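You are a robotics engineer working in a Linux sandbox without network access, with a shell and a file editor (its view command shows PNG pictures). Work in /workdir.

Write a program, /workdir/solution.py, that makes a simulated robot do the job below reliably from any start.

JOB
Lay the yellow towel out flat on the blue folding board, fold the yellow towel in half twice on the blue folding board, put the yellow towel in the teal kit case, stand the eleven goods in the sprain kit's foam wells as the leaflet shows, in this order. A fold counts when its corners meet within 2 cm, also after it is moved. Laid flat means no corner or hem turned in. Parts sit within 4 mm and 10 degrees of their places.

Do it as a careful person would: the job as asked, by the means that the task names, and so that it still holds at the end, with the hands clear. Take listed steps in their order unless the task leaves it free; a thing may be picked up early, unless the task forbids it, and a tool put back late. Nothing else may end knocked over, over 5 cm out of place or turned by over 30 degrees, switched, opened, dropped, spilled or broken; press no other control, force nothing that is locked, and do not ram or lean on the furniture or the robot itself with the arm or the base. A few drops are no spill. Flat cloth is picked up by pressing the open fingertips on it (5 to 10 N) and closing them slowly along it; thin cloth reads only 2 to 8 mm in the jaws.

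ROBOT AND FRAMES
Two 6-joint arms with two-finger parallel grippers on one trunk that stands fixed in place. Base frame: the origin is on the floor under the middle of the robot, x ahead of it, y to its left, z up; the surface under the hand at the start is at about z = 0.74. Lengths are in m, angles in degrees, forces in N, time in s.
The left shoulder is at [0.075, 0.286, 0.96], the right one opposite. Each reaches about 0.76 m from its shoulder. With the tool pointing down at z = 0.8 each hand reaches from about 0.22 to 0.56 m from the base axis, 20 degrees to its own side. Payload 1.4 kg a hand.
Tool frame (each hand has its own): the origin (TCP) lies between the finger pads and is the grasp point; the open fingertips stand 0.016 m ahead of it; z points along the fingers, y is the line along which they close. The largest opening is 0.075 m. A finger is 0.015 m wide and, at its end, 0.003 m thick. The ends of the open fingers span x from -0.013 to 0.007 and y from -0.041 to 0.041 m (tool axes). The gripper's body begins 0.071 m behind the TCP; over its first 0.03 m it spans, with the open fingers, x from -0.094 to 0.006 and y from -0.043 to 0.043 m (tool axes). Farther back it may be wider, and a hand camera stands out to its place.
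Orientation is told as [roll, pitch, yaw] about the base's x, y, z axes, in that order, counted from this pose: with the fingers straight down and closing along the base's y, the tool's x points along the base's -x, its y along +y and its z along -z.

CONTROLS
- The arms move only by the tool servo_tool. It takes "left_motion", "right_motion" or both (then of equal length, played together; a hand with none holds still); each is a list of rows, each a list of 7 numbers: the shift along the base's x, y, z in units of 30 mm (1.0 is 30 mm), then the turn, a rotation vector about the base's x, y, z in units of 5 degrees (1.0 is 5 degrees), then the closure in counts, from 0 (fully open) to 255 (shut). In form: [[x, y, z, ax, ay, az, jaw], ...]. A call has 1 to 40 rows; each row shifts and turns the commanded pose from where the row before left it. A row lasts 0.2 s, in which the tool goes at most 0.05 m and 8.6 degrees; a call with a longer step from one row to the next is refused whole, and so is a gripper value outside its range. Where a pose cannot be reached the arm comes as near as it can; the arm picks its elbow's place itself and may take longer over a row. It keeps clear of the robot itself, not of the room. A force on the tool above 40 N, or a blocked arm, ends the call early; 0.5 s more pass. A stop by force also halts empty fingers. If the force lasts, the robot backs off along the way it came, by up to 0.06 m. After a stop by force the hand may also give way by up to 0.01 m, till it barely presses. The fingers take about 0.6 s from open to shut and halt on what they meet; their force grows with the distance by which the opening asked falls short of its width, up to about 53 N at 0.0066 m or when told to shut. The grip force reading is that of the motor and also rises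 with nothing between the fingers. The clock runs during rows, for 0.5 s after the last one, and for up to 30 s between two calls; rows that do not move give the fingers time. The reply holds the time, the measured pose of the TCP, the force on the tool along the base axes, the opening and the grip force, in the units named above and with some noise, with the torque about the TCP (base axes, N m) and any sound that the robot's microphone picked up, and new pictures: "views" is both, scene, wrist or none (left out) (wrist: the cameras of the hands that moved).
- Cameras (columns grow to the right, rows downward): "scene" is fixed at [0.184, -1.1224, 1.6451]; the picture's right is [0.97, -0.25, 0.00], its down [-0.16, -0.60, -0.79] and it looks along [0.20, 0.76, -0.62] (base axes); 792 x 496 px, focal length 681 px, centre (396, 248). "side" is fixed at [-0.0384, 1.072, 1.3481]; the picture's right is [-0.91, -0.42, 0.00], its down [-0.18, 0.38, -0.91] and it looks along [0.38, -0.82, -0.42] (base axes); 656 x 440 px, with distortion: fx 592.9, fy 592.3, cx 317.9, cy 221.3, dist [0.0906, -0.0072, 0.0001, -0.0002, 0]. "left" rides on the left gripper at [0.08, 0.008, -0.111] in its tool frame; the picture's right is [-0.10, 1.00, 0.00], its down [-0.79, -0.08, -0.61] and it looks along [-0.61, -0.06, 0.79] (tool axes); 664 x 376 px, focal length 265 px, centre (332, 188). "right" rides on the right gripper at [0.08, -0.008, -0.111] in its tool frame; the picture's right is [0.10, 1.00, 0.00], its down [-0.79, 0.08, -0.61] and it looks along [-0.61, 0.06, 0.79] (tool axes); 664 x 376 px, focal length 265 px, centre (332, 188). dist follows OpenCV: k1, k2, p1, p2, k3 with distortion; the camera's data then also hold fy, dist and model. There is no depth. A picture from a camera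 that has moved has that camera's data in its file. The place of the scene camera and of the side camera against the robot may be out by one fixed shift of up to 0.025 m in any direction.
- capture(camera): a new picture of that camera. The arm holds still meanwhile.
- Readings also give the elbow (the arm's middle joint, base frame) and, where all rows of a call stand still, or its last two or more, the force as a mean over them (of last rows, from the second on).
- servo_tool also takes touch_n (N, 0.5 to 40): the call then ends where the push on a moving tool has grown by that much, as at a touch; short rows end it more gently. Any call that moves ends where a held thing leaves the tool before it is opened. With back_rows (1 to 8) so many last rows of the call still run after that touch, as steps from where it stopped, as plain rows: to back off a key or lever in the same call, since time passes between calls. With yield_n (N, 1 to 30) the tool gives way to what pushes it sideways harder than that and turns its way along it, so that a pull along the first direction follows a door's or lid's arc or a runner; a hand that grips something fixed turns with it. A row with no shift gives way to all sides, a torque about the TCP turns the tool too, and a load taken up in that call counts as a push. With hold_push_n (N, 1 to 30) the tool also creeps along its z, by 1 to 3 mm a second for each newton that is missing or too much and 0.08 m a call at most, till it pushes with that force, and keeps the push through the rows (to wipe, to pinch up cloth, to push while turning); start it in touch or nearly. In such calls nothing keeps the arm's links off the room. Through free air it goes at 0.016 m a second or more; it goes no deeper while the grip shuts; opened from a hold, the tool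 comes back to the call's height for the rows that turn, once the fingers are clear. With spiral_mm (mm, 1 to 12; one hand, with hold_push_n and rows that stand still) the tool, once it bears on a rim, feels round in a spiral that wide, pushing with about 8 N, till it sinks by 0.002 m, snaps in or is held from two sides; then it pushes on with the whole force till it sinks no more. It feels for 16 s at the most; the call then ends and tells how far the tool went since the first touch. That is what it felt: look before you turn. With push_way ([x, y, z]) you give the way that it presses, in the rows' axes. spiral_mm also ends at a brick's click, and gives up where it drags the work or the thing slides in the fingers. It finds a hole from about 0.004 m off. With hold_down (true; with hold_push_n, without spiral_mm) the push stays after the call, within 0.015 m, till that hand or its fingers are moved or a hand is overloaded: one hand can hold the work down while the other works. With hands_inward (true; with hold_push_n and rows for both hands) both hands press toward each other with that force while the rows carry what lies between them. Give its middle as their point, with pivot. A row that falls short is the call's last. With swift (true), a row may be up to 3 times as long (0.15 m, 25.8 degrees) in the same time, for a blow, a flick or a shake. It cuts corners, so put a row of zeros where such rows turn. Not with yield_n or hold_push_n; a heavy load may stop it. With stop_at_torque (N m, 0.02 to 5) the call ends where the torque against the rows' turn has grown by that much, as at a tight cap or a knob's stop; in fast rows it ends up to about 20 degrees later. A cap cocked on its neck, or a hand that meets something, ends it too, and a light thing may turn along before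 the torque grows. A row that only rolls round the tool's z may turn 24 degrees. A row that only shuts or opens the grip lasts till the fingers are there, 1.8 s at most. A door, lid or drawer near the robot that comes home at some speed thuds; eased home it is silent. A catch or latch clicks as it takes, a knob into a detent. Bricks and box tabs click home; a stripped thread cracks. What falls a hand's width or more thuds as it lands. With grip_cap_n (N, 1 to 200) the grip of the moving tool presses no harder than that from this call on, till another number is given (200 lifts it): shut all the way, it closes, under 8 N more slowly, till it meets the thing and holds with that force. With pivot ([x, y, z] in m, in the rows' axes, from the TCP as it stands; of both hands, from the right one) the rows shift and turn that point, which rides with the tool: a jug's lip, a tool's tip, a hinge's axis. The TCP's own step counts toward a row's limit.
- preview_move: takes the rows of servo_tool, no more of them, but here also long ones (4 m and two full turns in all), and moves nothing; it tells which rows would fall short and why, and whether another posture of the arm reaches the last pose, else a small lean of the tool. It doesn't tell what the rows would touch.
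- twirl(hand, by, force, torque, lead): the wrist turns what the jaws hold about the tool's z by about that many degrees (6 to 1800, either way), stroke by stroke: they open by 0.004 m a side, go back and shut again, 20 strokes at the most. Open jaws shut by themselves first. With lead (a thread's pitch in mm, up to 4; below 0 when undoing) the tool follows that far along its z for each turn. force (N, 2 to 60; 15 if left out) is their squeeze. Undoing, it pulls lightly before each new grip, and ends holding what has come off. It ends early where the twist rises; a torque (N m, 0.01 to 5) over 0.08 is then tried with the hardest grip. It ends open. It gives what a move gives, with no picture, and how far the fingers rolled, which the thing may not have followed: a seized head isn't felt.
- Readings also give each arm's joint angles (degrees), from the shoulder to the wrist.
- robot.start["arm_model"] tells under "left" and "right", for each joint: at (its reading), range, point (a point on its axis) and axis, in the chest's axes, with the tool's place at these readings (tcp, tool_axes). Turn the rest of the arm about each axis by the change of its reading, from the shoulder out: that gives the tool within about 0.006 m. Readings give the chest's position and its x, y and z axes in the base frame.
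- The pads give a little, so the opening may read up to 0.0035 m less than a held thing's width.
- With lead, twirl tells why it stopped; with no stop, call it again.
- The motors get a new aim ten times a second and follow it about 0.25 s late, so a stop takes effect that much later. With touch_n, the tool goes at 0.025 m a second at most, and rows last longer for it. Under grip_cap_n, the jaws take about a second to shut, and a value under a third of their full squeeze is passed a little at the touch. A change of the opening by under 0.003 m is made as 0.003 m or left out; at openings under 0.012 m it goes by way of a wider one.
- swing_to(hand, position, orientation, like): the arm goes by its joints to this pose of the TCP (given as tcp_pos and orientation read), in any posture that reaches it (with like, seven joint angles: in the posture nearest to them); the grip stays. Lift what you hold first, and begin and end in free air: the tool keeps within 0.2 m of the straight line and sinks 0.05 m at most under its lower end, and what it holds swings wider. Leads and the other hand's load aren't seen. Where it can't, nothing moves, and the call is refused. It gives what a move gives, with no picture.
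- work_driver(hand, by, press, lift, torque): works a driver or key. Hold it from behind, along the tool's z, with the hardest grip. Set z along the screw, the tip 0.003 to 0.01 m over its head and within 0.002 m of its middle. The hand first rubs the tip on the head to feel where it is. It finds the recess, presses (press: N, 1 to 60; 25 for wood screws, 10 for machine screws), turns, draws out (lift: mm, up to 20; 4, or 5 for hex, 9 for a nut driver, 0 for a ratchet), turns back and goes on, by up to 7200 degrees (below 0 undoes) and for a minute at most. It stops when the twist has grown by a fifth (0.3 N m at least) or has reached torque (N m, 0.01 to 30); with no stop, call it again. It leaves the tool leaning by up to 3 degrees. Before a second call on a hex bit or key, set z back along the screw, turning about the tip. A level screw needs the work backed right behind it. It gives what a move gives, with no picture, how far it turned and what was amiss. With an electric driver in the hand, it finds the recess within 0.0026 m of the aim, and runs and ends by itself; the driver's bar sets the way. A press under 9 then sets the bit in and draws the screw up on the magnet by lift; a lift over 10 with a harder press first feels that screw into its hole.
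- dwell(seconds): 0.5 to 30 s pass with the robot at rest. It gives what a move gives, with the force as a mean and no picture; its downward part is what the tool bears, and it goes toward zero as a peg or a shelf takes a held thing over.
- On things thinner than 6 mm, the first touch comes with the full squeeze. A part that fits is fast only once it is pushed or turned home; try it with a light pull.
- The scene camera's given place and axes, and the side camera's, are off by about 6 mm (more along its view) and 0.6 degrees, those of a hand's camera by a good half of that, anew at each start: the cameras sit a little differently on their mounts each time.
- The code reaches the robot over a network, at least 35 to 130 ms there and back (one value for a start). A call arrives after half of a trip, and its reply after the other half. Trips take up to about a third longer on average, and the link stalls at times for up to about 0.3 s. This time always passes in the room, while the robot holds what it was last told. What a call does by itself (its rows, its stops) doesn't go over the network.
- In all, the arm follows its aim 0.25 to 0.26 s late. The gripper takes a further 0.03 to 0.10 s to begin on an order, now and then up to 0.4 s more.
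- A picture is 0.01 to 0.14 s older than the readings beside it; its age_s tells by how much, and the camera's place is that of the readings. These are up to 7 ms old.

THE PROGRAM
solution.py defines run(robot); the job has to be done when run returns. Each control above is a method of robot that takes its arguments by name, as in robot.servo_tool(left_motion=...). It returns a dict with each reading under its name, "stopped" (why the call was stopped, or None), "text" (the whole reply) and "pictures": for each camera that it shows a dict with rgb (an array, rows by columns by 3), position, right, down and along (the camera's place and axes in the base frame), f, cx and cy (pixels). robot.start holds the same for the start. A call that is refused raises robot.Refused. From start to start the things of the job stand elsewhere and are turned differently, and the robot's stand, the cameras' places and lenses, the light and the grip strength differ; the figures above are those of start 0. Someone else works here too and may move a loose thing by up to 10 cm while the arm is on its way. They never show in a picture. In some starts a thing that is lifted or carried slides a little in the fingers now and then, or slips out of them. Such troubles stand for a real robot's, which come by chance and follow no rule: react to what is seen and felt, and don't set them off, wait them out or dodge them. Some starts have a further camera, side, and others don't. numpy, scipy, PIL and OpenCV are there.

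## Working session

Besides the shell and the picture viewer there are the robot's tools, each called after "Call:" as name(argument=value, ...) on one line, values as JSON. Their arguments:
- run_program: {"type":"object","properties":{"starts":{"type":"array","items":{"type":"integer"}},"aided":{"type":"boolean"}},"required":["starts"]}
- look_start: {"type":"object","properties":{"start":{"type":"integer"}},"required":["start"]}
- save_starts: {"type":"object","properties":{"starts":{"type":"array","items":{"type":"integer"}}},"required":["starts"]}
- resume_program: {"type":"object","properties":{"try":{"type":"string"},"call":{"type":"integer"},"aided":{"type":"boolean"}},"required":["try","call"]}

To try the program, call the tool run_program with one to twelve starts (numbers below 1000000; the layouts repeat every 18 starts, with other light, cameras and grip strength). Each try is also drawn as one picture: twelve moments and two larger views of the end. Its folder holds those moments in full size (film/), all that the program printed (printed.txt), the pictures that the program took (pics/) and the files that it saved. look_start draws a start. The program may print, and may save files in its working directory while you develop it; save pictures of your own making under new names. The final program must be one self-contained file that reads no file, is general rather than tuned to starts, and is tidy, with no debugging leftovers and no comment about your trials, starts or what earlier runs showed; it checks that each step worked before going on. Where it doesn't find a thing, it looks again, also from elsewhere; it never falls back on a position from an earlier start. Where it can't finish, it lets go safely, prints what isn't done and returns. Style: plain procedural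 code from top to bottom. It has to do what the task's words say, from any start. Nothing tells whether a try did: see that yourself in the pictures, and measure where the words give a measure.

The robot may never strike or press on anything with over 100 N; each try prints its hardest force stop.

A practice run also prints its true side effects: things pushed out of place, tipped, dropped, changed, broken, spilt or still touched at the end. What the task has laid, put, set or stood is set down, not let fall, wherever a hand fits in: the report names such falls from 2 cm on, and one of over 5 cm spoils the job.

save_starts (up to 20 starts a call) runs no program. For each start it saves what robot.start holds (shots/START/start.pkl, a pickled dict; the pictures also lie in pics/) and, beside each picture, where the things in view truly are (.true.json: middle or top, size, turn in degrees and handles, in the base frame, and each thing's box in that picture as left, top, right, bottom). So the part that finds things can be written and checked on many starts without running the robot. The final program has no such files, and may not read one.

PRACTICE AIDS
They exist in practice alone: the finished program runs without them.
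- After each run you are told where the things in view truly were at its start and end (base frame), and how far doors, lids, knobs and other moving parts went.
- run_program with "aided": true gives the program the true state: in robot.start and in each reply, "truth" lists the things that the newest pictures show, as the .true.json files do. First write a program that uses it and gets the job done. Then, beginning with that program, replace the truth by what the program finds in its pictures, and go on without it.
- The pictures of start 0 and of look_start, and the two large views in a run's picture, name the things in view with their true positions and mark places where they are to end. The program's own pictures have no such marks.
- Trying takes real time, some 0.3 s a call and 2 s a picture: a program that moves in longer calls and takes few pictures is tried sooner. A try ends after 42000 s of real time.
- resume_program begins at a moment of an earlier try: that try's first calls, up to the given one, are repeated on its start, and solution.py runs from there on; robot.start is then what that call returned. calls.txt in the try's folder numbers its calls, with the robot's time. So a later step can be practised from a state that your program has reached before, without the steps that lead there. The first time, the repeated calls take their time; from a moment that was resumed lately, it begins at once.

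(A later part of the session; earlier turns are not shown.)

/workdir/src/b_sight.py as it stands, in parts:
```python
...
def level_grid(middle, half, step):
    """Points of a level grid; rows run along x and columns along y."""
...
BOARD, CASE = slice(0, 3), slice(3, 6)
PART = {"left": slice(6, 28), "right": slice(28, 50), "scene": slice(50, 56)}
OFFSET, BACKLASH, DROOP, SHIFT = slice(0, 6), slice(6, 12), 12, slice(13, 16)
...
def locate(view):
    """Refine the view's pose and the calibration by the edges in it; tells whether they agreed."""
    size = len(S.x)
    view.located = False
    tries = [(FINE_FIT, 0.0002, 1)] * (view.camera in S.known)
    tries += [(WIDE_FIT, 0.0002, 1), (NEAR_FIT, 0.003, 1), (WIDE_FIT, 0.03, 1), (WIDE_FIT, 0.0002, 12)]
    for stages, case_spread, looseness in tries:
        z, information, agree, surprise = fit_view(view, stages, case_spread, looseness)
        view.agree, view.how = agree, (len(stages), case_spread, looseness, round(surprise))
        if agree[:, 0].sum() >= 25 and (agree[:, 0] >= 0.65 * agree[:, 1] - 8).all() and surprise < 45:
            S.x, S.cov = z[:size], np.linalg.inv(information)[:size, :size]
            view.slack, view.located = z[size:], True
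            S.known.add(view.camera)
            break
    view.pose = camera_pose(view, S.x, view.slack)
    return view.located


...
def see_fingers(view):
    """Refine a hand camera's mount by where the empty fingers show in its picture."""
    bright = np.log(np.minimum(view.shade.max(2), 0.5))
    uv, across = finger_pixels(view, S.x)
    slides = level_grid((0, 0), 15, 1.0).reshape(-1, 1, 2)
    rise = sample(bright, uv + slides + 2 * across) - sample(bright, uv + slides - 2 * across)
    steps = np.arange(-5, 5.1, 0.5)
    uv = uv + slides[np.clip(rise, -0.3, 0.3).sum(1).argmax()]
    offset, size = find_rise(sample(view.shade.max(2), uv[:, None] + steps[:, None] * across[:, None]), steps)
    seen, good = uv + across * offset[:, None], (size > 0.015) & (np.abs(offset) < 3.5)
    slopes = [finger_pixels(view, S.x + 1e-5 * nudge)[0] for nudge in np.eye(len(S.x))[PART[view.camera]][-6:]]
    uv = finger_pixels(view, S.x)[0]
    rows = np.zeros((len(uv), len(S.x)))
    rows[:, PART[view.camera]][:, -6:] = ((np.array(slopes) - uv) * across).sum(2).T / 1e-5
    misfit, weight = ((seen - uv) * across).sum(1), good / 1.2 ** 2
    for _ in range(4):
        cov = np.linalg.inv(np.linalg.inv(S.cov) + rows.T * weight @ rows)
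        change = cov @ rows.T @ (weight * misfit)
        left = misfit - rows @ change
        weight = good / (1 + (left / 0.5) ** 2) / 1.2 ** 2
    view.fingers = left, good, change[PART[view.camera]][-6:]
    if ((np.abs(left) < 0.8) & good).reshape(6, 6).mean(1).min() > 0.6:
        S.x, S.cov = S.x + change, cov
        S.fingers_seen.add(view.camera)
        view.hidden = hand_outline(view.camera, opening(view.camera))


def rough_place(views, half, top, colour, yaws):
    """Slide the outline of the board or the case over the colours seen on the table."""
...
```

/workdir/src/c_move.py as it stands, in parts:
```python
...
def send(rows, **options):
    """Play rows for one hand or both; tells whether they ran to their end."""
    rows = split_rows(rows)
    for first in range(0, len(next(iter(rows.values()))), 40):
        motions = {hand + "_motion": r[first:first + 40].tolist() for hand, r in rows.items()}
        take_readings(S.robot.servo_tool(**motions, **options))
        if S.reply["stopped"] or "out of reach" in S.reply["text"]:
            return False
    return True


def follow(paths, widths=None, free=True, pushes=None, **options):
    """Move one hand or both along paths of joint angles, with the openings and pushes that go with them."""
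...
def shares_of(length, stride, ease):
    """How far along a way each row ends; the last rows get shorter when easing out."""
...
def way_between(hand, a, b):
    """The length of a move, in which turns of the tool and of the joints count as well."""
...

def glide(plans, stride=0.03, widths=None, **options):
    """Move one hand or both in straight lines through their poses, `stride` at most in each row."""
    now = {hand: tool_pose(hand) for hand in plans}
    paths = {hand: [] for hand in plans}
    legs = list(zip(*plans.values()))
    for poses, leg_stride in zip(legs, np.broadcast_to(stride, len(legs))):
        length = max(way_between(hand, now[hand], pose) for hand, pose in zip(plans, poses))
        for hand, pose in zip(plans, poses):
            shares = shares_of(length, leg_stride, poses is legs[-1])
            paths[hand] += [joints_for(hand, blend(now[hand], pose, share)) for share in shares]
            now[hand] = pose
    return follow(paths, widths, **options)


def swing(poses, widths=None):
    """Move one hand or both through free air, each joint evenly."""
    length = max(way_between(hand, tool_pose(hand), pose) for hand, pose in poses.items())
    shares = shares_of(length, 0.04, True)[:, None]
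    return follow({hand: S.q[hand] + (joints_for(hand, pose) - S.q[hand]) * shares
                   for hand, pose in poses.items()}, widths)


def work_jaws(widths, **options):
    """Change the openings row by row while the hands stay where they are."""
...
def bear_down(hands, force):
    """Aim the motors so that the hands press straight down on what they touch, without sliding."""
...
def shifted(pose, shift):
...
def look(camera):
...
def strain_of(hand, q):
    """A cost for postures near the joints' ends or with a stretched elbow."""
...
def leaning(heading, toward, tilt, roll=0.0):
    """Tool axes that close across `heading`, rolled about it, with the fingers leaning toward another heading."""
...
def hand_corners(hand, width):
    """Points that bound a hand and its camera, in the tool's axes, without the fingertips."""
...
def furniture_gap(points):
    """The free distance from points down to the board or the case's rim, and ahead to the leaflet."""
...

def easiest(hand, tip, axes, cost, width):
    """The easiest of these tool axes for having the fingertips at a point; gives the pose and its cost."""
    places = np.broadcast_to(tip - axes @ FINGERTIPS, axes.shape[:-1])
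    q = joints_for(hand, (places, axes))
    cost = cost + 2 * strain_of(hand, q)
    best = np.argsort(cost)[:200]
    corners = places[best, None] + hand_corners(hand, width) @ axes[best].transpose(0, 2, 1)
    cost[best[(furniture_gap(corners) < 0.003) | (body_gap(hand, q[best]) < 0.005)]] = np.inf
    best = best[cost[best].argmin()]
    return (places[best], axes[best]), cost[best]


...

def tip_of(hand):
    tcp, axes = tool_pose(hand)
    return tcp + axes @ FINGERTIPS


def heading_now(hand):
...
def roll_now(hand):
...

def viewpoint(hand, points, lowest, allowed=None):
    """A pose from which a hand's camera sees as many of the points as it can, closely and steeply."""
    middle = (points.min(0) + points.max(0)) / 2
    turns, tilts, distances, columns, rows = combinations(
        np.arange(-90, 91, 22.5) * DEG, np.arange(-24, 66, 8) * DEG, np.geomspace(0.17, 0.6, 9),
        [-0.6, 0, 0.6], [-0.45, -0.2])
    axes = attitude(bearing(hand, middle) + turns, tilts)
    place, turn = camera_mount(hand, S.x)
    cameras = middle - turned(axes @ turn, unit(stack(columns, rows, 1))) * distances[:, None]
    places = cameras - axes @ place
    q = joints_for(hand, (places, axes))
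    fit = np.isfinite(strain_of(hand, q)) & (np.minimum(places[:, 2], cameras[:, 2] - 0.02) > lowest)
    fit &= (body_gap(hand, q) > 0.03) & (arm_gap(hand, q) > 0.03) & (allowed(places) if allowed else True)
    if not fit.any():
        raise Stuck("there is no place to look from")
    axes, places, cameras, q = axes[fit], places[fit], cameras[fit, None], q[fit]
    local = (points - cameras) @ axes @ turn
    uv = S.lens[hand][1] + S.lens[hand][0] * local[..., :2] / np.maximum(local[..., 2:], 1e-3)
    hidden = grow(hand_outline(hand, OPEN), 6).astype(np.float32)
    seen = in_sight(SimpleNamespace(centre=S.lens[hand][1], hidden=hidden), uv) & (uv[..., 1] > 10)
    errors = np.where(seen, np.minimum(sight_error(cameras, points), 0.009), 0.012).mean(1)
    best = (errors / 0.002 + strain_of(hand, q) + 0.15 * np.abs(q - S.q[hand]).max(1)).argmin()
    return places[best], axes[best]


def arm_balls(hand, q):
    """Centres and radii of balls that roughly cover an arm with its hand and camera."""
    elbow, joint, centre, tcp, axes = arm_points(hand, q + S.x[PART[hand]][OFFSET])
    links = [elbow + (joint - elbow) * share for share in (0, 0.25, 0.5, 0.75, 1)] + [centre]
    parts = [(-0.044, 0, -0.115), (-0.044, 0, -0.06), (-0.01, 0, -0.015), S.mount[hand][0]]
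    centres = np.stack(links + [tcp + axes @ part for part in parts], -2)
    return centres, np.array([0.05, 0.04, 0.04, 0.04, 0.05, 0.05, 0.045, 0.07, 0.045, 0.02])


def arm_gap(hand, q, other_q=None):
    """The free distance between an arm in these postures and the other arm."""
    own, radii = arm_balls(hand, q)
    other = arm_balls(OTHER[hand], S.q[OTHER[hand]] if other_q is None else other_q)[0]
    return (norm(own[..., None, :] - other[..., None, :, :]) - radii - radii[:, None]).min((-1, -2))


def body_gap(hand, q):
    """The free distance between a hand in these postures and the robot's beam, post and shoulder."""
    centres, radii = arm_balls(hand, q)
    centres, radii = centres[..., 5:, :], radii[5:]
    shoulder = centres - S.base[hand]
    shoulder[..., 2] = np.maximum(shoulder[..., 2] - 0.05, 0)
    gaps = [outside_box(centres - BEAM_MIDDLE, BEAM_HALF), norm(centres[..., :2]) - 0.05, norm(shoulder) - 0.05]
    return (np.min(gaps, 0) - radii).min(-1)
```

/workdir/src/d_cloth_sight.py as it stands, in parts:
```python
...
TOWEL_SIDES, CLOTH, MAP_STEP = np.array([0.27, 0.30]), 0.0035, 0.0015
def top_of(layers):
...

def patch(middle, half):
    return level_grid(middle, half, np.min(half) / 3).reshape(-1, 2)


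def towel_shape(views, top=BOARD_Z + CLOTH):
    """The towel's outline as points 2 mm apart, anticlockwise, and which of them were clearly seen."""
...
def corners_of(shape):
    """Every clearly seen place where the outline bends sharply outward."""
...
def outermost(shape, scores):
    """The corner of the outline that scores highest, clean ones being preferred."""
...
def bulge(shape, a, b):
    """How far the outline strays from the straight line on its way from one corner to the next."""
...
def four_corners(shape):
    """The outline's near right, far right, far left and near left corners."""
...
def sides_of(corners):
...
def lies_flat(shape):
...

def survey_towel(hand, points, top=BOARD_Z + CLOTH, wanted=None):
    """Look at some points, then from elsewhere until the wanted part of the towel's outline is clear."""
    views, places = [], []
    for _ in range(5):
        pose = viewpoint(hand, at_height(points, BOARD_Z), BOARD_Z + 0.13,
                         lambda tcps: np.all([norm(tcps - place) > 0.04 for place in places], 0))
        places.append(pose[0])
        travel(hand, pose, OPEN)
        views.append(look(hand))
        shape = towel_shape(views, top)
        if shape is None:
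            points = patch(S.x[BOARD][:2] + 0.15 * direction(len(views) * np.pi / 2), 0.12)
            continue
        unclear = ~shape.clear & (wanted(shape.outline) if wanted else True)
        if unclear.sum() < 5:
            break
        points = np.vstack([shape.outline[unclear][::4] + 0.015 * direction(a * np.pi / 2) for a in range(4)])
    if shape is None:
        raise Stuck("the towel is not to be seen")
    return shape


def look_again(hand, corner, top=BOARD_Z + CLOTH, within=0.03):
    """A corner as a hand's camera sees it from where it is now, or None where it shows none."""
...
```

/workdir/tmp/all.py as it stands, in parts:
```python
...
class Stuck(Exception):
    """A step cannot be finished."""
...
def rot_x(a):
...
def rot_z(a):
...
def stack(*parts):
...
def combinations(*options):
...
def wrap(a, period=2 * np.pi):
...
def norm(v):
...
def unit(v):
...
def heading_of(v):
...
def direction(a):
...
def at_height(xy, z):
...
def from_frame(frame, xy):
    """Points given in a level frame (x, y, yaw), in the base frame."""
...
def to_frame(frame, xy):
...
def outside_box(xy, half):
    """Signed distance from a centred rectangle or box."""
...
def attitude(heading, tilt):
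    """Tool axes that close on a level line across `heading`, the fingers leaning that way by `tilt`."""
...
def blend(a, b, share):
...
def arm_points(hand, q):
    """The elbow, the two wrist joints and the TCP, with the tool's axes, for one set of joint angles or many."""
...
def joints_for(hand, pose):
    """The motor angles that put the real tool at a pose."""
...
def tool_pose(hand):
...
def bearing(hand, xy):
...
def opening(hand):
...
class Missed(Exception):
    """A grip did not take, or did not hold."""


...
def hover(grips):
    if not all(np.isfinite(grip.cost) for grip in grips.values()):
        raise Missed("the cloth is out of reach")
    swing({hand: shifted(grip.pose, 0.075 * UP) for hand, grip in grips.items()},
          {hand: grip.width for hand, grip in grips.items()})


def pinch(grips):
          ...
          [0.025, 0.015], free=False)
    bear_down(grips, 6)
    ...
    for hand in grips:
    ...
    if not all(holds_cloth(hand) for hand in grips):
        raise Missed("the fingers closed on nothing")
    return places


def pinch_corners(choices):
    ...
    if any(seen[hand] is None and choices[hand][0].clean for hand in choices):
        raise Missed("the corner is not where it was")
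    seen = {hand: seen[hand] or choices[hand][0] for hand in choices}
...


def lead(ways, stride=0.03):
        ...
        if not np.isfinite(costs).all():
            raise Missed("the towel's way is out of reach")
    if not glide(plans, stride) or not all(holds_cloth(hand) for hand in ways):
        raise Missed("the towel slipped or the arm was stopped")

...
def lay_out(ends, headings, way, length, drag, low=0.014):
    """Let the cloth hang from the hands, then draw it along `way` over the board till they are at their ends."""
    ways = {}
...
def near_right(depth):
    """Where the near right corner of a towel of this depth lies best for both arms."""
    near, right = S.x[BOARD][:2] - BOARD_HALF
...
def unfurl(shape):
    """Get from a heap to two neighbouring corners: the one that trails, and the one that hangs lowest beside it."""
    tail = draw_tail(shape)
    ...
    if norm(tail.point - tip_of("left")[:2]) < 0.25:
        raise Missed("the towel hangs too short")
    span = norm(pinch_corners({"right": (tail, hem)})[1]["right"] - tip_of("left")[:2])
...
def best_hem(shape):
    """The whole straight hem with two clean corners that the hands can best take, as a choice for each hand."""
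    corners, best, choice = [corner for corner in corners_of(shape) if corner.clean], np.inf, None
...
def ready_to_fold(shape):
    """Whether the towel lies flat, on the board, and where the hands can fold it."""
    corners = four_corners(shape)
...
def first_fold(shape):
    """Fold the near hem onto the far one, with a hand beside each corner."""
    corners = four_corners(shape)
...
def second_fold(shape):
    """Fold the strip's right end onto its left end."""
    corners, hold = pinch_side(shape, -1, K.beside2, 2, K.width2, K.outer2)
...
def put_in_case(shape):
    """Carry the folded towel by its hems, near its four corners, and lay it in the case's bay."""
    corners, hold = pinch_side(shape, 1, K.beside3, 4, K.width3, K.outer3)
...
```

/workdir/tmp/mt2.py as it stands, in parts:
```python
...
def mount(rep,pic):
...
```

```bash
cd /workdir && cat tmp/exp3.py; for r in 018 019 020; do echo == $r; cut -c1-420 runs/${r}_start10/dev.txt; done; python3 maps.py - 0.62 8 019 020
```

```text
def job():
    mid=np.array([.41,.315]);n=run_no()
    if n==20: K.peak2=.02;K.width3=.058;K.beside3=.035
    shape=survey_towel('left',patch(mid+[.065,0],(.08,.16)),top_of(2));gaps('1',shape)
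    second_fold(shape)
    shape=survey_towel('left',patch(mid+[.065,.075],.085),top_of(4));note('fold2',shape);gaps('2',shape);snapshot()
    put_in_case(shape)
    shape=survey_towel('left',patch(from_frame(S.x[CASE],BAY_MIDDLE),.1),top_of(4));note('bay',shape);gaps('3',shape)
== 018
GAPS 1 [  8.  10. 288. 291. 291. 294.] xy [  6. 294.] [[556, 174, 16], [556, 465, 13], [551, 462, 5], [554, 171, 9]] rect [0.141 0.296] sides [0.134 0.291 0.137 0.297]
   fold2 [('left', array([65., 83.]), 0.0038)]
goal [0.558 0.466] [0.556 0.457] namespace(spot=array([-0.073,  0.059]), place=array([-0.073,  0.033]), heading=np.float64(-0.00565009859867829), roll=np.float64(0.006002336937343322)) [[0.551, 0.287, 0.843], [0.555, 0.456, 0.759], [0.55, 0.454, 0.752], [0.558, 0.174, 0.767]]
end [0.483 0.394] [0.48  0.387 0.767] [ 0.22  -0.731 -0.645]
fold2 call 100 t 264.2 real 321 open [0.0745, 0.075] spread 0.33 views [1, 1] clear 1.00 (0.37, [[0.544, 0.393, 0.794], [0.563, 0.464, 0.759], [0.558, 0.464, 0.752], [0.565, 0.239, 0.749]])
GAPS 2 [  9.  81.  84. 162. 225. 225.] xy [ 72. 225.] [[544, 393, 48], [563, 464, 13], [558, 464, 6], [565, 239, 3]] rect [0.141 0.248] sides [0.158 0.219 0.134 0.164]
snapshot 100
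== 019
GAPS 1 [  8.  10. 288. 291. 291. 294.] xy [  6. 294.] [[556, 174, 16], [556, 465, 13], [551, 462, 5], [554, 171, 9]] rect [0.141 0.296] sides [0.134 0.291 0.137 0.297]
   fold2 [('left', array([52., 56.]), 0.0072)]
goal [0.557 0.466] [0.558 0.451] namespace(spot=array([-0.061,  0.053]), place=array([-0.062,  0.028]), heading=np.float64(-0.006739261187674091), roll=np.float64(0.13830358612717136)) [[0.55, 0.302, 0.853], [0.558, 0.449, 0.759], [0.552, 0.447, 0.752], [0.543, 0.293, 0.839]]
end [0.497 0.398] [0.491 0.398 0.772] [ 0.141  0.042 -0.989]
[[0.547, 0.382, 0.783], [0.559, 0.45, 0.758], [0.553, 0.449, 0.751], [0.54, 0.37, 0.776]]
fold2 call 100 t 257.5 real 180 open [0.0746, 0.075] spread 0.25 views [1, 1] clear 1.00 (0.27, [[0.545, 0.459, 0.767], [0.559, 0.45, 0.756], [0.553, 0.448, 0.749], [0.546, 0.446, 0.767]])
GAPS 2 [ 9. 13. 17. 19. 20. 23.] xy [ 7. 17.] [[545, 459, 21], [559, 450, 10], [553, 448, 3], [546, 446, 21]] rect [0.144 0.152] sides [0.137 0.146 0.144 0.136]
snapshot 100
   carry [('left', array([40., 50.]), 0.0131)]
  hang 0.1436159099945737 namespace(spot=array([-0.048, -0.07 ]), place=array([-0.048, -0.047]), heading=np.float64(0.00851202648411209), roll=np.float64(-0.22946580528914248)) 0.0128 [[39.0, 13.0, 6.0], [53.0, 14.0, 13.0], [50.0, 7.0, 5.0], [34.0, 14.0, 36.0]]
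  laid [[42.0, 12.0, 2.0], [56.0, 14.0, 7.0], [53.0, 6.0, -2.0], [42.0, 14.0, 32.0]]
bay call 118 t 292.0 real 470 open [0.075, 0.075] spread 0.24 views [1, 1] clear 1.00 (0.27, [[0.441, 0.101, 0.751], [0.458, 0.09, 0.748], [0.461, 0.077, 0.747], [0.446, 0.086, 0.761]])
GAPS 3 [13. 18. 19. 20. 22. 31.] xy [13. 31.] [[441, 101, 5], [458, 90, 2], [461, 77, 1], [446, 86, 15]] rect [0.135 0.155] sides [0.135 0.134 0.13  0.135]
== 020
GAPS 1 [  8.  10. 288. 291. 291. 294.] xy [  6. 294.] [[556, 174, 16], [556, 465, 13], [551, 462, 5], [554, 171, 9]] rect [0.141 0.296] sides [0.134 0.291 0.137 0.297]
   fold2 [('left', array([54., 58.]), 0.0076)]
goal [0.557 0.466] [0.558 0.454] namespace(spot=array([-0.062,  0.052]), place=array([-0.063,  0.028]), heading=np.float64(-0.007343429287619094), roll=np.float64(0.14678557407504553)) [[0.552, 0.302, 0.874], [0.558, 0.452, 0.759], [0.552, 0.45, 0.752], [0.545, 0.293, 0.86]]
end [0.495 0.401] [0.487 0.4   0.769] [ 0.131  0.043 -0.991]
[[0.544, 0.383, 0.779], [0.558, 0.452, 0.758], [0.553, 0.45, 0.751], [0.537, 0.372, 0.775]]
fold2 call 100 t 263.5 real 202 open [0.075, 0.075] spread 0.25 views [1, 1] clear 1.00 (0.27, [[0.542, 0.458, 0.768], [0.559, 0.448, 0.757], [0.553, 0.446, 0.75], [0.537, 0.385, 0.8]])
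GAPS 2 [ 9. 23. 24. 79. 80. 80.] xy [16. 73.] [[542, 458, 22], [559, 448, 11], [553, 446, 4], [537, 385, 54]] rect [0.143 0.152] sides [0.135 0.136 0.133 0.138]
snapshot 100
   carry [('left', array([21., 34.]), 0.0143)]
  hang 0.14084087192457473 namespace(spot=array([-0.037, -0.057]), place=array([-0.037, -0.038]), heading=np.float64(-0.0038855261213767145), roll=np.float64(-0.24809887802269703)) 0.0139 [[22.0, 9.0, -5.0], [40.0, 17.0, 3.0], [37.0, 9.0, -6.0], [27.0, -22.0, 3.0]]
  laid [[21.0, 9.0, -8.0], [39.0, 18.0, -3.0], [35.0, 10.0, -11.0], [26.0, -21.0, 5.0]]
bay call 119 t 296.7 real 564 open [0.0748, 0.075] spread 0.24 views [1, 1] clear 1.00 (0.26, [[0.439, 0.094, 0.757], [0.459, 0.085, 0.753], [0.452, 0.084, 0.747], [0.44, 0.011, 0.782]])
GAPS 3 [ 9. 19. 22. 82. 82. 87.] xy [16. 83.] [[439, 94, 11], [459, 85, 7], [452, 84, 1], [440, 11, 36]] rect [0.14  0.152] sides [0.136 0.133 0.132 0.138]
```

View /workdir/tmp/a.png

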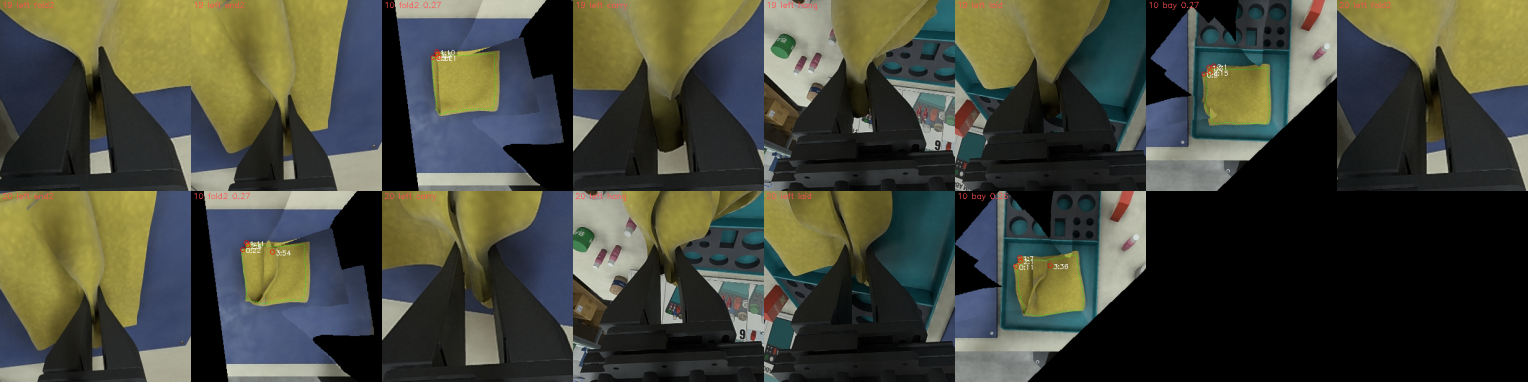

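```bash
cd /workdir && cp -r src tmp/src_ctx5 && python3 - <<'EOF'
import re
p='src/c_move.py';s=open(p).read()
old=s[s.index('def glide('):s.index('def swing(')]
new='''def paths_through(plans, stride):
    """Joint paths for one hand or both in straight lines through their poses, `stride` at most in each row."""
    now = {hand: tool_pose(hand) for hand in plans}
    paths = {hand: [] for hand in plans}
    legs = list(zip(*plans.values()))
    for poses, leg_stride in zip(legs, np.broadcast_to(stride, len(legs))):
        length = max(way_between(hand, now[hand], pose) for hand, pose in zip(plans, poses))
        for hand, pose in zip(plans, poses):
            shares = shares_of(length, leg_stride, poses is legs[-1])
            paths[hand] += [joints_for(hand, blend(now[hand], pose, share)) for share in shares]
            now[hand] = pose
    return paths


def glide(plans, stride=0.03, widths=None, **options):
    return follow(paths_through(plans, stride), widths, **options)


def settle(poses, within):
    """Aim again for as long as the hands stand too far beside their poses."""
    for _ in range(3):
        off = {hand: [pose] for hand, pose in poses.items() if norm((pose[0] - tool_pose(hand)[0])[:2]) > within}
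        if not off or not glide(off, 0.01):
            break


'''
s=s.replace(old,new)
old=s[s.index('def easiest('):s.index('def tip_of(')]
new='''def easiest(hand, tip, axes, cost, width, other=None):
    """The easiest of these tool axes for having the fingertips at a point; gives the pose and its cost."""
    places = np.broadcast_to(tip - axes @ FINGERTIPS, axes.shape[:-1])
    q = joints_for(hand, (places, axes))
    cost = cost + 2 * strain_of(hand, q)
    best = np.argsort(cost)[:600]
    corners = places[best, None] + hand_corners(hand, width) @ axes[best].transpose(0, 2, 1)
    tight = (furniture_gap(corners) < 0.003) | (body_gap(hand, q[best]) < 0)
    cost[best[tight if other is None else tight | (arm_gap(hand, q[best], other) < 0)]] = np.inf
    best = best[cost[best].argmin()]
    return (places[best], axes[best]), cost[best]


def pose_for_tip(hand, tip, heading, roll=0.0, tilt=10 * DEG):
    """The easiest pose with the fingertips at a point, closing about across a heading, and its cost."""
    turns, leans, tilts = combinations(np.arange(-90, 91, 10) * DEG, np.array([-25, 0, 25]) * DEG,
                                       np.arange(-45, 88, 3) * DEG)
    axes = leaning(heading + turns, bearing(hand, tip) + leans, tilts, roll)
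    return easiest(hand, tip, axes, turns ** 2 + 0.3 * leans ** 2 + 0.7 * (tilts - tilt) ** 2, 0.03)


'''
s=s.replace(old,new)
s=s.replace('fit &= (body_gap(hand, q) > 0.03) & (arm_gap(hand, q) > 0.03) & (allowed(places) if allowed else True)',
 'fit &= (body_gap(hand, q) > 0.02) & (arm_gap(hand, q, S.q[OTHER[hand]]) > 0.01)\n    fit &= np.all([norm(places - place) > 0.04 for place in tried], 0)')
s=s.replace('def viewpoint(hand, points, lowest, allowed=None):','def viewpoint(hand, points, lowest, tried=()):')
old=s[s.index('def arm_balls('):]
new='''def arm_balls(hand, q):
    """The centres of balls that roughly cover an arm: its forearm, its wrist, its hand and its camera."""
    elbow, joint, centre, tcp, axes = arm_points(hand, q + S.x[PART[hand]][OFFSET])
    links = [elbow + (joint - elbow) * share for share in (0, 0.25, 0.5, 0.75, 1)] + [centre]
    parts = [(-0.044, 0, -0.115), (-0.044, 0, -0.06), (-0.01, 0, -0.015), S.mount[hand][0]]
    return np.stack(links + [tcp + axes @ part for part in parts], -2)


def arm_gap(hand, q, other_q):
    """How much closer an arm in these postures may come to the other arm."""
    radii = np.array([0.075, 0.06, 0.06, 0.07, 0.095, 0.095, 0.06, 0.075, 0.055, 0.03])
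    apart = norm(arm_balls(hand, q)[..., None, :] - arm_balls(OTHER[hand], other_q))
    return (apart - radii - radii[:, None]).min((-1, -2))


def body_gap(hand, q):
    """How much closer a hand in these postures may come to the robot's beam, post and shoulder."""
    centres, radii = arm_balls(hand, q)[..., 5:, :], np.array([0.06, 0.055, 0.068, 0.057, 0.033])
    shoulder = centres - S.base[hand]
    shoulder[..., 2] = np.maximum(shoulder[..., 2] - 0.05, 0)
    gaps = [outside_box(centres - BEAM_MIDDLE, BEAM_HALF), norm(centres[..., :2]) - 0.05, norm(shoulder) - 0.05]
    return (np.min(gaps, 0) - radii).min(-1)


def rest_pose(hand):
    heading = 40 * DEG * SIDE[hand]
    return at_height(S.base[hand][:2] + 0.27 * direction(heading), 1.02), attitude(heading, 10 * DEG)


def travel(hand, pose, width=None):
    """Go to a pose through free air, first rising if the hand is low; tells whether it got there."""
    if tool_pose(hand)[0][2] < BOARD_Z + 0.08:
        glide({hand: [shifted(tool_pose(hand), (BOARD_Z + 0.11 - tool_pose(hand)[0][2]) * UP)]})
    return swing({hand: pose}, None if width is None else {hand: width})


def park(hand):
    """Take a hand out of the way, moving the other one first if that hinders it."""
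    if norm(tool_pose(hand)[0] - rest_pose(hand)[0]) > 0.03 and not travel(hand, rest_pose(hand), OPEN):
        for each in (OTHER[hand], hand):
            travel(each, rest_pose(each), OPEN)


def look_at(hand, points, lowest, tried):
    """A picture of some points from a place that has not been tried yet."""
    pose = viewpoint(hand, points, lowest, tried)
    tried.append(pose[0])
    travel(hand, pose, OPEN)
    return look(hand)


def patch(middle, half):
    return level_grid(middle, half, np.min(half) / 3).reshape(-1, 2)


def find_case(hand):
    """Make sure of the case's place with a hand's camera."""
    tried = []
    for _ in range(4):
        view = look_at(hand, at_height(from_frame(S.x[CASE], patch((0, 0), CASE_HALF + 0.02)), RIM_Z), 0.9, tried)
        if not view.case_seen:
            views = [view, look("scene")]
            S.x[CASE] = rough_place(views, CASE_HALF, FOAM_Z, "teal", S.x[CASE][2] + np.arange(-60, 61, 5) * DEG)
            S.cov[CASE, CASE] += np.diag([0.02, 0.02, 0.1]) ** 2
            locate(view)
        if view.case_seen:
            return view
    raise Stuck("the case is not to be found")
'''
s=s.replace(old,new)
open(p,'w').write(s)

p='src/b_sight.py';s=open(p).read()
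s=s.replace('''    view.located = False
    tries''','''    view.located = view.case_seen = False
    tries''')
s=s.replace('''        view.agree, view.how = agree, (len(stages), case_spread, looseness, round(surprise))
''','')
s=s.replace("view.slack, view.located = z[size:], True\n","view.slack, view.located, view.case_seen = z[size:], True, agree[1:, 0].sum() >= 30\n")
s=s.replace("    view.fingers = left, good, change[PART[view.camera]][-6:]\n","")
open(p,'w').write(s)

p='src/d_cloth_sight.py';s=open(p).read()
s=s.replace('''def patch(middle, half):
    return level_grid(middle, half, np.min(half) / 3).reshape(-1, 2)


''','')
s=s.replace('''    views, places = [], []
    for _ in range(5):
        pose = viewpoint(hand, at_height(points, BOARD_Z), BOARD_Z + 0.13,
                         lambda tcps: np.all([norm(tcps - place) > 0.04 for place in places], 0))
        places.append(pose[0])
        travel(hand, pose, OPEN)
        views.append(look(hand))
        shape = towel_shape(views, top)
        if shape is None:
            points = patch(S.x[BOARD][:2] + 0.15 * direction(len(views) * np.pi / 2), 0.12)
            continue
''','''    views, tried = [], []
    for _ in range(6):
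        views.append(look_at(hand, at_height(points, BOARD_Z), BOARD_Z + 0.13, tried))
        shape = towel_shape(views, top)
        if shape is None:
            points = patch(S.x[BOARD][:2] + [0, (0, -0.3, 0.15)[len(views) % 3]], 0.18)
            continue
''')
s=s.replace('''def survey_towel(''','''def folded_as(shape, size, slack):
    """Whether the outline is a full rectangle that is about this deep and this long."""
    corners = four_corners(shape)
    way = heading_of(corners[2].point + corners[3].point - corners[0].point - corners[1].point)
    extent = np.ptp(to_frame(np.array([0, 0, way - np.pi / 2]), shape.outline), axis=0)
    return ((extent - size < slack).all() and (extent - size > -0.02).all()
            and shape.spread * TOWEL_SIDES.prod() > 0.8 * extent.prod())


def survey_towel(''')
open(p,'w').write(s)
EOF
cat > src/e_towel.py <<'EOF'


# ------------------------------------------------------------------------------------ handling the towel

BESIDE, PINCHED = 0.017, 0.031


class Missed(Exception):
    """A grip did not take, or did not hold."""


def cloth_grip(hand, point, inward, width, depth, layers, turns=(-10, 10), heading=None, other=None):
    """How to pinch the cloth at some depth within a point; the outer finger dips beside an edge of so many layers."""
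    dip = np.arcsin(0.0022 * (layers + 1) / width) if layers else 0.0
    turns, sides, tilts = combinations(np.linspace(*turns, 9) * DEG, [1, -1], np.arange(-40, 60, 2.5) * DEG)
    headings = inward + turns + sides * np.pi / 2
    axes = rot_z(headings) @ rot_x(-sides * dip) @ attitude(0, tilts)
    middles = at_height(point + depth * direction(inward + turns), BOARD_Z + 0.003 * max(layers, 1))
    cost = 2 * turns ** 2 + (tilts - 8 * DEG) ** 2 + (0 if heading is None else 0.2 * wrap(headings - heading) ** 2)
    pose, cost = easiest(hand, middles, axes, cost, width, S.q[OTHER[hand]] if other is None else other)
    inner = np.sign(pose[1][:2, 1] @ direction(inward))
    return SimpleNamespace(pose=pose, cost=cost, width=width, pin=FINGERTIPS + [0, inner * width / 2, 0],
                           inward=at_height(inner * pose[1][:2, 1], 0.0))


def corner_grips(choices):
    """How to pinch corners, each chosen with one of its two hems and a heading for the hand."""
    grips = {}
    for hand in sorted(choices, reverse=True):
        corner, hem, heading = choices[hand]
        other = OTHER[hand]
        if other in choices:
            posture = joints_for(other, grips[other].pose if grips else rest_pose(other))
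        else:
            posture = S.q[other]
        inward = heading_of(corner.hems[hem]) + (np.pi / 2, -np.pi / 2)[hem]
        grips[hand] = cloth_grip(hand, corner.point + BESIDE * corner.hems[hem], inward, 0.039, 0.0125, 1,
                                 ((-45, 10), (-10, 45))[hem], heading, posture)
        grips[hand].corner = corner.point
    return grips


def cost_of(grips):
    return sum(grip.cost for grip in grips.values())


def holds_cloth(hand):
    return 0.001 < opening(hand) < 0.04


def hover(grips):
    poses = {hand: shifted(grip.pose, 0.075 * UP) for hand, grip in grips.items()}
    if not np.isfinite(cost_of(grips)) or not swing(poses, {hand: grip.width for hand, grip in grips.items()}):
        raise Missed("the cloth is out of reach")


def press_and_close(grips):
    """Press the open fingertips on the cloth and close them slowly; notes in each grip where it took hold."""
    glide({hand: [shifted(grip.pose, 0.035 * UP), shifted(grip.pose, 0.001 * UP)] for hand, grip in grips.items()},
          [0.025, 0.015], {hand: grip.width for hand, grip in grips.items()}, free=False)
    if "out of reach" in S.reply["text"]:
        raise Missed("the cloth is out of reach")
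    bear_down(grips, 6)
    for hand, grip in grips.items():
        grip.spot = (tool_pose(hand)[0] + tool_pose(hand)[1] @ grip.pin)[:2]
    rows = int(max(grip.width for grip in grips.values()) / 0.0048)
    if not work_jaws({hand: np.linspace(opening(hand), 0, rows) for hand in grips}, hold_push_n=7, push_way=[0, 0, -1]):
        work_jaws({hand: np.zeros(2) for hand in grips}, free=False)
    for hand, grip in grips.items():
        grip.shut, grip.tip, grip.heading, grip.roll = tool_pose(hand), tip_of(hand), heading_now(hand), roll_now(hand)


def pinch(grips):
    """Take hold of the cloth and lift it a little; a hand that closes on nothing tries again farther in."""
    if not np.isfinite(cost_of(grips)):
        raise Missed("the cloth is out of reach")
    empty = grips
    for _ in range(3):
        press_and_close(empty)
        empty = {hand: grip for hand, grip in empty.items() if not holds_cloth(hand)}
        for grip in empty.values():
            grip.pose = shifted(grip.pose, 0.007 * grip.inward)
        if not empty:
            break
    else:
        raise Missed("the fingers closed on nothing")
    lifts = {}
    for hand, grip in grips.items():
        slack = 0.004 * unit(tip_of(OTHER[hand]) - tip_of(hand)) * (S.jaw[OTHER[hand]] == 0)
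        lifts[hand] = [shifted(grip.shut, slack + at_height(0.6 * (grip.spot - grip.tip[:2]), 0.035))]
    carry_cloth(lifts, 0.015)


def carry_cloth(plans, stride):
    """Move the hands through their poses, making sure that they keep hold of the cloth."""
    paths = paths_through(plans, stride)
    for _ in range(4):
        done = follow(paths)
        if not all(holds_cloth(hand) for hand in plans):
            raise Missed("the towel slipped")
        if done:
            return
        if "left the tool" not in (S.reply["stopped"] or ""):
            break
        reached = sum(norm(np.array(path) - S.q[hand]) for hand, path in paths.items()).argmin()
        paths = {hand: path[reached:] for hand, path in paths.items()}
    raise Missed("the arm was stopped")


def pinch_corners(choices):
    """Pinch corners after a close look at them; gives the grips."""
    hover(corner_grips(choices))
    seen = {hand: look_again(hand, choice[0]) for hand, choice in choices.items()}
    if any(seen[hand] is None and choices[hand][0].clean for hand in choices):
        raise Missed("the corner is not where it was")
    grips = corner_grips({hand: (seen[hand] or corner, *rest) for hand, (corner, *rest) in choices.items()})
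    pinch(grips)
    return grips


def lead(ways, stride=0.03):
    """Lead the fingertips of one hand or both, with the cloth, through stops; gives their last poses."""
    plans = {}
    for hand, stops in ways.items():
        plans[hand], costs = zip(*[pose_for_tip(hand, *stop) for stop in stops])
        if not np.isfinite(costs).all():
            raise Missed("the towel's way is out of reach")
    carry_cloth(plans, stride)
    return {hand: poses[-1] for hand, poses in plans.items()}


def let_go(hands, sweep=(0, 0)):
    """Open the fingers and draw them off the cloth, sweeping its hem outward."""
    away = at_height(sweep, 0.0)
    start = {hand: (tool_pose(hand), min(max(opening(hand), 0.004), 0.03)) for hand in hands}
    steps = np.array([(0, 0, 0.008), (0.05, 0.001, 0.016), (0.12, 0.002, 0.024), (0.2, 0.004, 0.032),
                      (0.3, 0.006, 0.04), (0.5, 0.006, 0.04), (0.75, 0.007, 0.04), (0.95, 0.012, 0.04),
                      (1, 0.028, 0.04), (0.9, 0.05, 0.04), (0.7, 0.075, 0.04), (0.6, 0.09, 0.04)])
    follow({hand: [joints_for(hand, shifted(pose, share * away + z * UP)) for share, z, _ in steps]
            for hand, (pose, _) in start.items()}, {hand: width + steps[:, 2] for hand, (_, width) in start.items()})


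def give_up_grips():
    """Set down on the board whatever the hands still hold of the towel."""
    holding = [hand for hand in HANDS if S.jaw[hand] == 0 and holds_cloth(hand)]
    for hand in holding:
        spots = [tip_of(hand)]
        if len(holding) == 1 and (spots[0][2] > BOARD_Z + 0.06 or not on_board(spots[0], -0.02)):
            spots.insert(0, np.clip(spots[0][:2], S.x[BOARD][:2] - BOARD_HALF + 0.1, S.x[BOARD][:2] + BOARD_HALF - 0.1))
        for spot in spots:
            poses, costs = zip(*[pose_for_tip(hand, at_height(spot, z), heading_now(hand))
                                 for z in (max(tip_of(hand)[2], BOARD_Z + 0.03), BOARD_Z + 0.025)])
            if np.isfinite(costs).all() and glide({hand: poses}, 0.025):
                break
    if holding:
        let_go(holding)


def lay_out(ends, headings, way, length, drag, low=0.014, tilt=10 * DEG):
    """Let the cloth hang from the hands, then draw it along `way` over the board till they are at their ends."""
    ways = {}
    for hand, end in ends.items():
        stops = [(length + drag - 0.04, length + 0.03), (length + drag, length + 0.03),
                 (length + drag - 0.025, length), (0.045, low + 0.03), (0, low)]
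        ways[hand] = [(at_height(end - back * direction(way), BOARD_Z + z), headings[hand], 0,
                       tilt if hand == "right" else 10 * DEG) for back, z in stops]
        first = 0.75 * tip_of(hand) + 0.25 * ways[hand][0][0]
        ways[hand].insert(0, (at_height(first, BOARD_Z + 0.55 * length), heading_now(hand)))
    return lead(ways, [0.03, 0.035, 0.015, 0.015, 0.025, 0.02])


# --------------------------------------------------------------------------------- laying the towel flat

def on_board(points, margin):
    return outside_box(to_frame(S.x[BOARD], points), BOARD_HALF).max() < margin


def near_right(depth):
    """Where the near right corner of a towel of this depth lies best for both arms."""
    near, right = S.x[BOARD][:2] - BOARD_HALF
    return np.array([np.clip(0.266, near + 0.018, near + 2 * BOARD_HALF[0] - depth - 0.006), right + 0.02])


def lay_sheet(span, hem, headings):
    """Lay the towel, held beside the ends of a hem this long, from the near side of the board to the far side."""
    depth = TOWEL_SIDES[int(hem < TOWEL_SIDES.mean() - 0.004)]
    end = near_right(depth) + [depth - PINCHED, (TOWEL_SIDES.sum() - depth - span) / 2 + 0.003]
    settle(lay_out({"right": end, "left": end + [0, span - 0.006]}, headings, 0, depth - PINCHED, 0.04), 0.004)
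    let_go(HANDS, (0.03, 0))


def pick_up(shape):
    """Pinch the towel with the left hand near its outline: if a corner shows, a little way along a hem from that."""
    middle, S.picks = shape.outline.mean(0), S.picks + 1
    scores = norm(shape.outline - middle) + 0.02 * unit(shape.outline - middle) @ direction(2.4 * S.picks)
    start = outermost(shape, scores)
    spots = [start.point + 0.07 * start.hems[i] + 0.024 * start.hems[1 - i] for i in (S.picks % 2, 1 - S.picks % 2)]
    spots = spots * int(start.clean) + [point + 0.028 * unit(middle - point)
                                        for point in [start.point, *shape.outline[np.argsort(-scores)[::10]]]]
    for spot in spots + [middle]:
        local = to_frame(S.x[CASE], spot)
        if outside_box(local, CASE_HALF) > 0.035 or outside_box(local - BAY_MIDDLE, BAY_HALF) < -0.035:
            grips = {"left": cloth_grip("left", spot, heading_of(middle - spot), 0.036, 0, 0, (-80, 80), 0)}
            if np.isfinite(cost_of(grips)):
                hover(grips)
                seen = towel_shape(shape.views + [look("left")])
                if seen is None or seen.spread < 0.75 * shape.spread:
                    raise Missed("the towel has been moved")
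                return pinch(grips)
    raise Missed("the towel is out of reach")


def draw_tail():
    """Draw the towel out over the board with the left hand, so that a corner trails; gives that corner."""
    line = near_right(0.2) + [0.085, 0.035]
    lay_out({"left": line + [0, 0.36]}, {"left": 0}, np.pi / 2, 0.385, 0.08, 0.02)
    held = tip_of("left")[:2]
    shape = survey_towel("right", patch(line + [0, 0.05], 0.1), wanted=lambda points: points[:, 1] < line[1] + 0.17)
    tail = outermost(shape, norm(shape.outline - held))
    if norm(tail.point - held) < 0.25:
        raise Missed("the towel hangs too short")
    return tail


def unfurl(shape):
    """Get from a heap to two neighbouring corners: the one that trails, and the one that hangs lowest beside it."""
    pick_up(shape)
    tail = draw_tail()
    choice = min(({"right": (tail, hem, None)} for hem in (0, 1)), key=lambda choice: cost_of(corner_grips(choice)))
    span = norm(pinch_corners(choice)["right"].spot - tip_of("left")[:2])
    end = near_right(0.2) + [0.02, 0.025]
    lay_out({"right": end, "left": end + [0, span - 0.004]}, {"right": 30 * DEG, "left": 0}, np.pi, 0.22, 0.05,
            tilt=35 * DEG)
    let_go(["left"])
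    shape = survey_towel("left", patch(end + [0.17, span / 2], 0.12), wanted=lambda points: points[:, 0] > end[0] + 0.1)
    apex = outermost(shape, shape.outline[:, 0])
    grip = pinch_corners({"left": (apex, 1, heading_of(apex.hems[1]) + np.pi)})["left"]
    span = np.clip(norm(grip.spot - tip_of("right")[:2]), *TOWEL_SIDES - 0.05)
    lay_sheet(span, span + 0.05, {"right": 10 * DEG, "left": 90 * DEG})


def best_hem(shape):
    """The whole straight hem with two clean corners that the hands can best take, as a choice for each hand."""
    corners, best, choice = [corner for corner in corners_of(shape) if corner.clean], np.inf, None
    for left, right in zip(corners, corners[1:] + corners[:1]):
        length = norm(left.point - right.point)
        if TOWEL_SIDES[0] - 0.035 < length < TOWEL_SIDES[1] + 0.012 and bulge(shape, left, right) < 0.025:
            for pair in ({"left": (left, 0), "right": (right, 1)}, {"left": (right, 1), "right": (left, 0)}):
                way = heading_of(pair["left"][0].point - pair["right"][0].point)
                pair = {hand: (*pair[hand], way) for hand in HANDS}
                cost = cost_of(corner_grips(pair)) + wrap(way - np.pi / 2) ** 2
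                if cost < best and abs(wrap(way - np.pi / 2)) < 105 * DEG:
                    best, choice = cost, pair
    return choice


def spread_out(shape):
    """Bring the towel nearer to lying flat: lay it anew by one of its hems if one shows, else unfurl it."""
    choice = best_hem(shape) if shape.spread > 0.6 and S.relaid < 3 else None
    S.relaid = S.relaid + 1 if choice else 0
    if choice:
        left, right = map(pinch_corners(choice).get, HANDS)
        lay_sheet(norm(left.spot - right.spot), norm(left.corner - right.corner), dict.fromkeys(HANDS, np.pi / 2))
    else:
        unfurl(shape)
    return patch(near_right(0.285) + 0.14, 0.15)


def near_corners(corners):
    way = heading_of(corners[3].point - corners[0].point)
    return {"right": (corners[0], 1, way), "left": (corners[3], 0, way)}


def ready_to_fold(shape):
    """Whether the towel lies flat, on the board, and where the hands can fold it."""
    corners = four_corners(shape)
    points = np.array([corner.point for corner in corners])
    far_end = at_height(points[1] + [-PINCHED, BESIDE], BOARD_Z + 0.014)
    return (lies_flat(shape) and on_board(points, 0.005) and abs(heading_of(points[1] - points[0])) < 20 * DEG
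            and cost_of(corner_grips(near_corners(corners))) < 3 and pose_for_tip("right", far_end, np.pi / 2)[1] < 2)


# ------------------------------------------------------------------------------------- folding the towel

def flip(grips, goals, layers, stagger):
    """Carry the pinched corners over in a bow and lay them on their goals, `stagger` to the left of them."""
    way = heading_of(sum(goals[hand].point - grip.corner for hand, grip in grips.items()))
    low = 0.004 + 0.009 * layers
    for shares, heights in (((0.15, 0.32, 0.52), (0.7, 0.93, 1)), ((0.7, 0.87, 0.97), (0.88, 0.58, 0.3))):
        starts = {hand: grip.spot for hand, grip in grips.items()}
        ends = {hand: from_frame(np.r_[goals[hand].point, way],
                                 to_frame(np.r_[grip.corner, way], grip.spot) * [-1, 1] + [0, stagger])
                for hand, grip in grips.items()}
        if len(grips) == 2:
            excess = max(norm(ends["left"] - ends["right"]) - norm(starts["left"] - starts["right"]), -0.003) + 0.003
            for hand in HANDS:
                starts[hand] = starts[hand] - SIDE[hand] * 0.004 * direction(way + np.pi / 2)
                ends[hand] = ends[hand] - SIDE[hand] * excess / 2 * direction(way + np.pi / 2)
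        high = np.mean([norm(ends[hand] - starts[hand]) for hand in grips]) / 2 + 0.007 * layers - 0.009
        turns = {hand: 2 * wrap(way - np.pi / 2 - grip.heading, np.pi) for hand, grip in grips.items()}
        poses = lead({hand: [(at_height(starts[hand] + share * (ends[hand] - starts[hand]), BOARD_Z + height * high),
                              grip.heading + share * np.clip(turns[hand], -0.4, 0.4))
                             for share, height in zip(shares, heights)] for hand, grip in grips.items()}, 0.02)
        if shares[-1] < 0.9:
            for hand in grips:
                seen = look_again(hand, goals[hand], top_of(layers), 0.045) or goals[hand]
                if norm(seen.point - goals[hand].point) < 0.007:
                    seen.point = (seen.point + goals[hand].point) / 2
                goals[hand] = seen
    poses = {hand: (at_height(ends[hand], BOARD_Z + low) - axes @ FINGERTIPS, axes) for hand, (_, axes) in poses.items()}
    carry_cloth({hand: [pose] for hand, pose in poses.items()}, 0.01)
    settle(poses, 0.0025)
    let_go(grips, (0.035 * layers - 0.005) * direction(way))


def first_fold(shape):
    """Fold the near hem onto the far one, with a hand beside each corner."""
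    corners = four_corners(shape)
    sides = sides_of(corners)
    S.size = TOWEL_SIDES if sides[0] + sides[2] < sides[1] + sides[3] else TOWEL_SIDES[::-1]
    flip(pinch_corners(near_corners(corners)), {"right": corners[1], "left": corners[2]}, 1, 0.005)
    return patch(shape.outline.mean(0) + [0.07, 0], (0.08, 0.16))


def pinch_side(shape, side, beside, layers, width):
    """Pinch all layers on the left or the right side, some way from the far corner; gives the corners and the grip."""
    for close_look in (True, False):
        corners = four_corners(shape)
        far, near = (corners[i].point for i in ((2, 3) if side > 0 else (1, 0)))
        grip = cloth_grip("left", far + beside * unit(near - far), heading_of(near - far) + side * np.pi / 2,
                          width, width / 2 - 0.003, layers)
        if close_look:
            hover({"left": grip})
            before, shape = shape, towel_shape(shape.views + [look("left")], top_of(layers))
            if shape is None or shape.spread < 0.9 * before.spread:
                raise Missed("the towel has been moved")
    grip.corner = far
    pinch({"left": grip})
    if opening("left") < 0.0029 * layers:
        carry_cloth({"left": [shifted(grip.shut, at_height(grip.spot - grip.tip[:2], 0.008))]}, 0.015)
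        let_go(["left"], -0.06 * grip.inward)
        raise Missed("the fingers did not take all layers")
    return corners, grip


def second_fold(shape):
    """Fold the strip's right end onto its left end."""
    corners, grip = pinch_side(shape, -1, 0.055, 2, 0.055)
    flip({"left": grip}, {"left": corners[2]}, 2, 0)
    return patch(shape.outline.mean(0) + [0, 0.07], 0.085)


def put_in_case(shape):
    """Carry the folded towel by its hems, near its four corners, and lay it in the case's bay."""
    find_case("right")
    park("right")
    corners, grip = pinch_side(shape, 1, 0.035, 4, 0.058)
    depth, length = sides_of(corners).reshape(2, 2).mean(0)
    hang = length - 0.02
    first = np.r_[corners[2].point, heading_of(corners[2].point - corners[3].point)]

    def lead_in(frame, stops, stride):
        lead({"left": [(at_height(from_frame(frame, to_frame(first, grip.tip) - [0, right]), BOARD_Z + z),
                        grip.heading + frame[2] - first[2], share * grip.roll) for right, z, share in stops]}, stride)

    def bay():
        return np.r_[from_frame(S.x[CASE], BAY_MIDDLE + [depth / 2, length / 2 + 0.005]), S.x[CASE][2]]

    lead_in(first, [(0.3 * hang, 0.7 * hang, 0.5), (0.7 * hang, hang + 0.01, 0), (0.8 * hang, hang + 0.05, 0)], 0.02)
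    lead_in(bay(), [(hang + 0.015, hang + 0.05, 0)], 0.025)
    look("scene")
    lead_in(bay(), [(hang + 0.015, hang + 0.015, 0), (hang - 0.025, hang - 0.02, 0), (0.3 * hang, 0.5 * hang, 0.5),
                    (0.01, 0.04, 1), (0, 0.016, 1)], 0.015)
    let_go(["left"], 0.025 * direction(S.x[CASE][2] + np.pi / 2))
    return patch(from_frame(S.x[CASE], BAY_MIDDLE), 0.1)


def has_reached(stage, shape):
    """Whether the towel lies flat (0), folded once (1), folded twice (2), or so folded in the case (3)."""
    if stage < 1:
        return stage < 0 or ready_to_fold(shape)
    if stage < 3:
        return folded_as(shape, S.size / [2, stage], 0.022) and on_board(shape.outline, 0.015)
    in_bay = outside_box(to_frame(S.x[CASE], shape.outline) - BAY_MIDDLE, BAY_HALF).max() < 0.003
    return folded_as(shape, S.size / 2, 0.022) and in_bay


def pack_towel():
    """Look at the towel and take the next step with it, starting over where a step has gone wrong."""
    S.picks = S.relaid = 0
    stage, points, begun = -1, patch(near_right(0.285) + 0.14, 0.15), S.reply["clock"]
    while S.reply["clock"] - begun < TOWEL_TIME:
        park("right")
        shape = survey_towel("left", points, top_of((1, 1, 2, 4, 4)[stage + 1]))
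        stage = next(each for each in (stage + 1, stage, -1) if has_reached(each, shape))
        if stage == 3:
            return
        try:
            points = (spread_out, first_fold, second_fold, put_in_case)[stage + 1](shape)
        except Missed:
            give_up_grips()
            points = patch(shape.outline.mean(0), 0.14)
    raise Stuck("the towel does not come to lie neatly")


TOWEL_TIME = 1800
EOF
```

```text
(no output)
```

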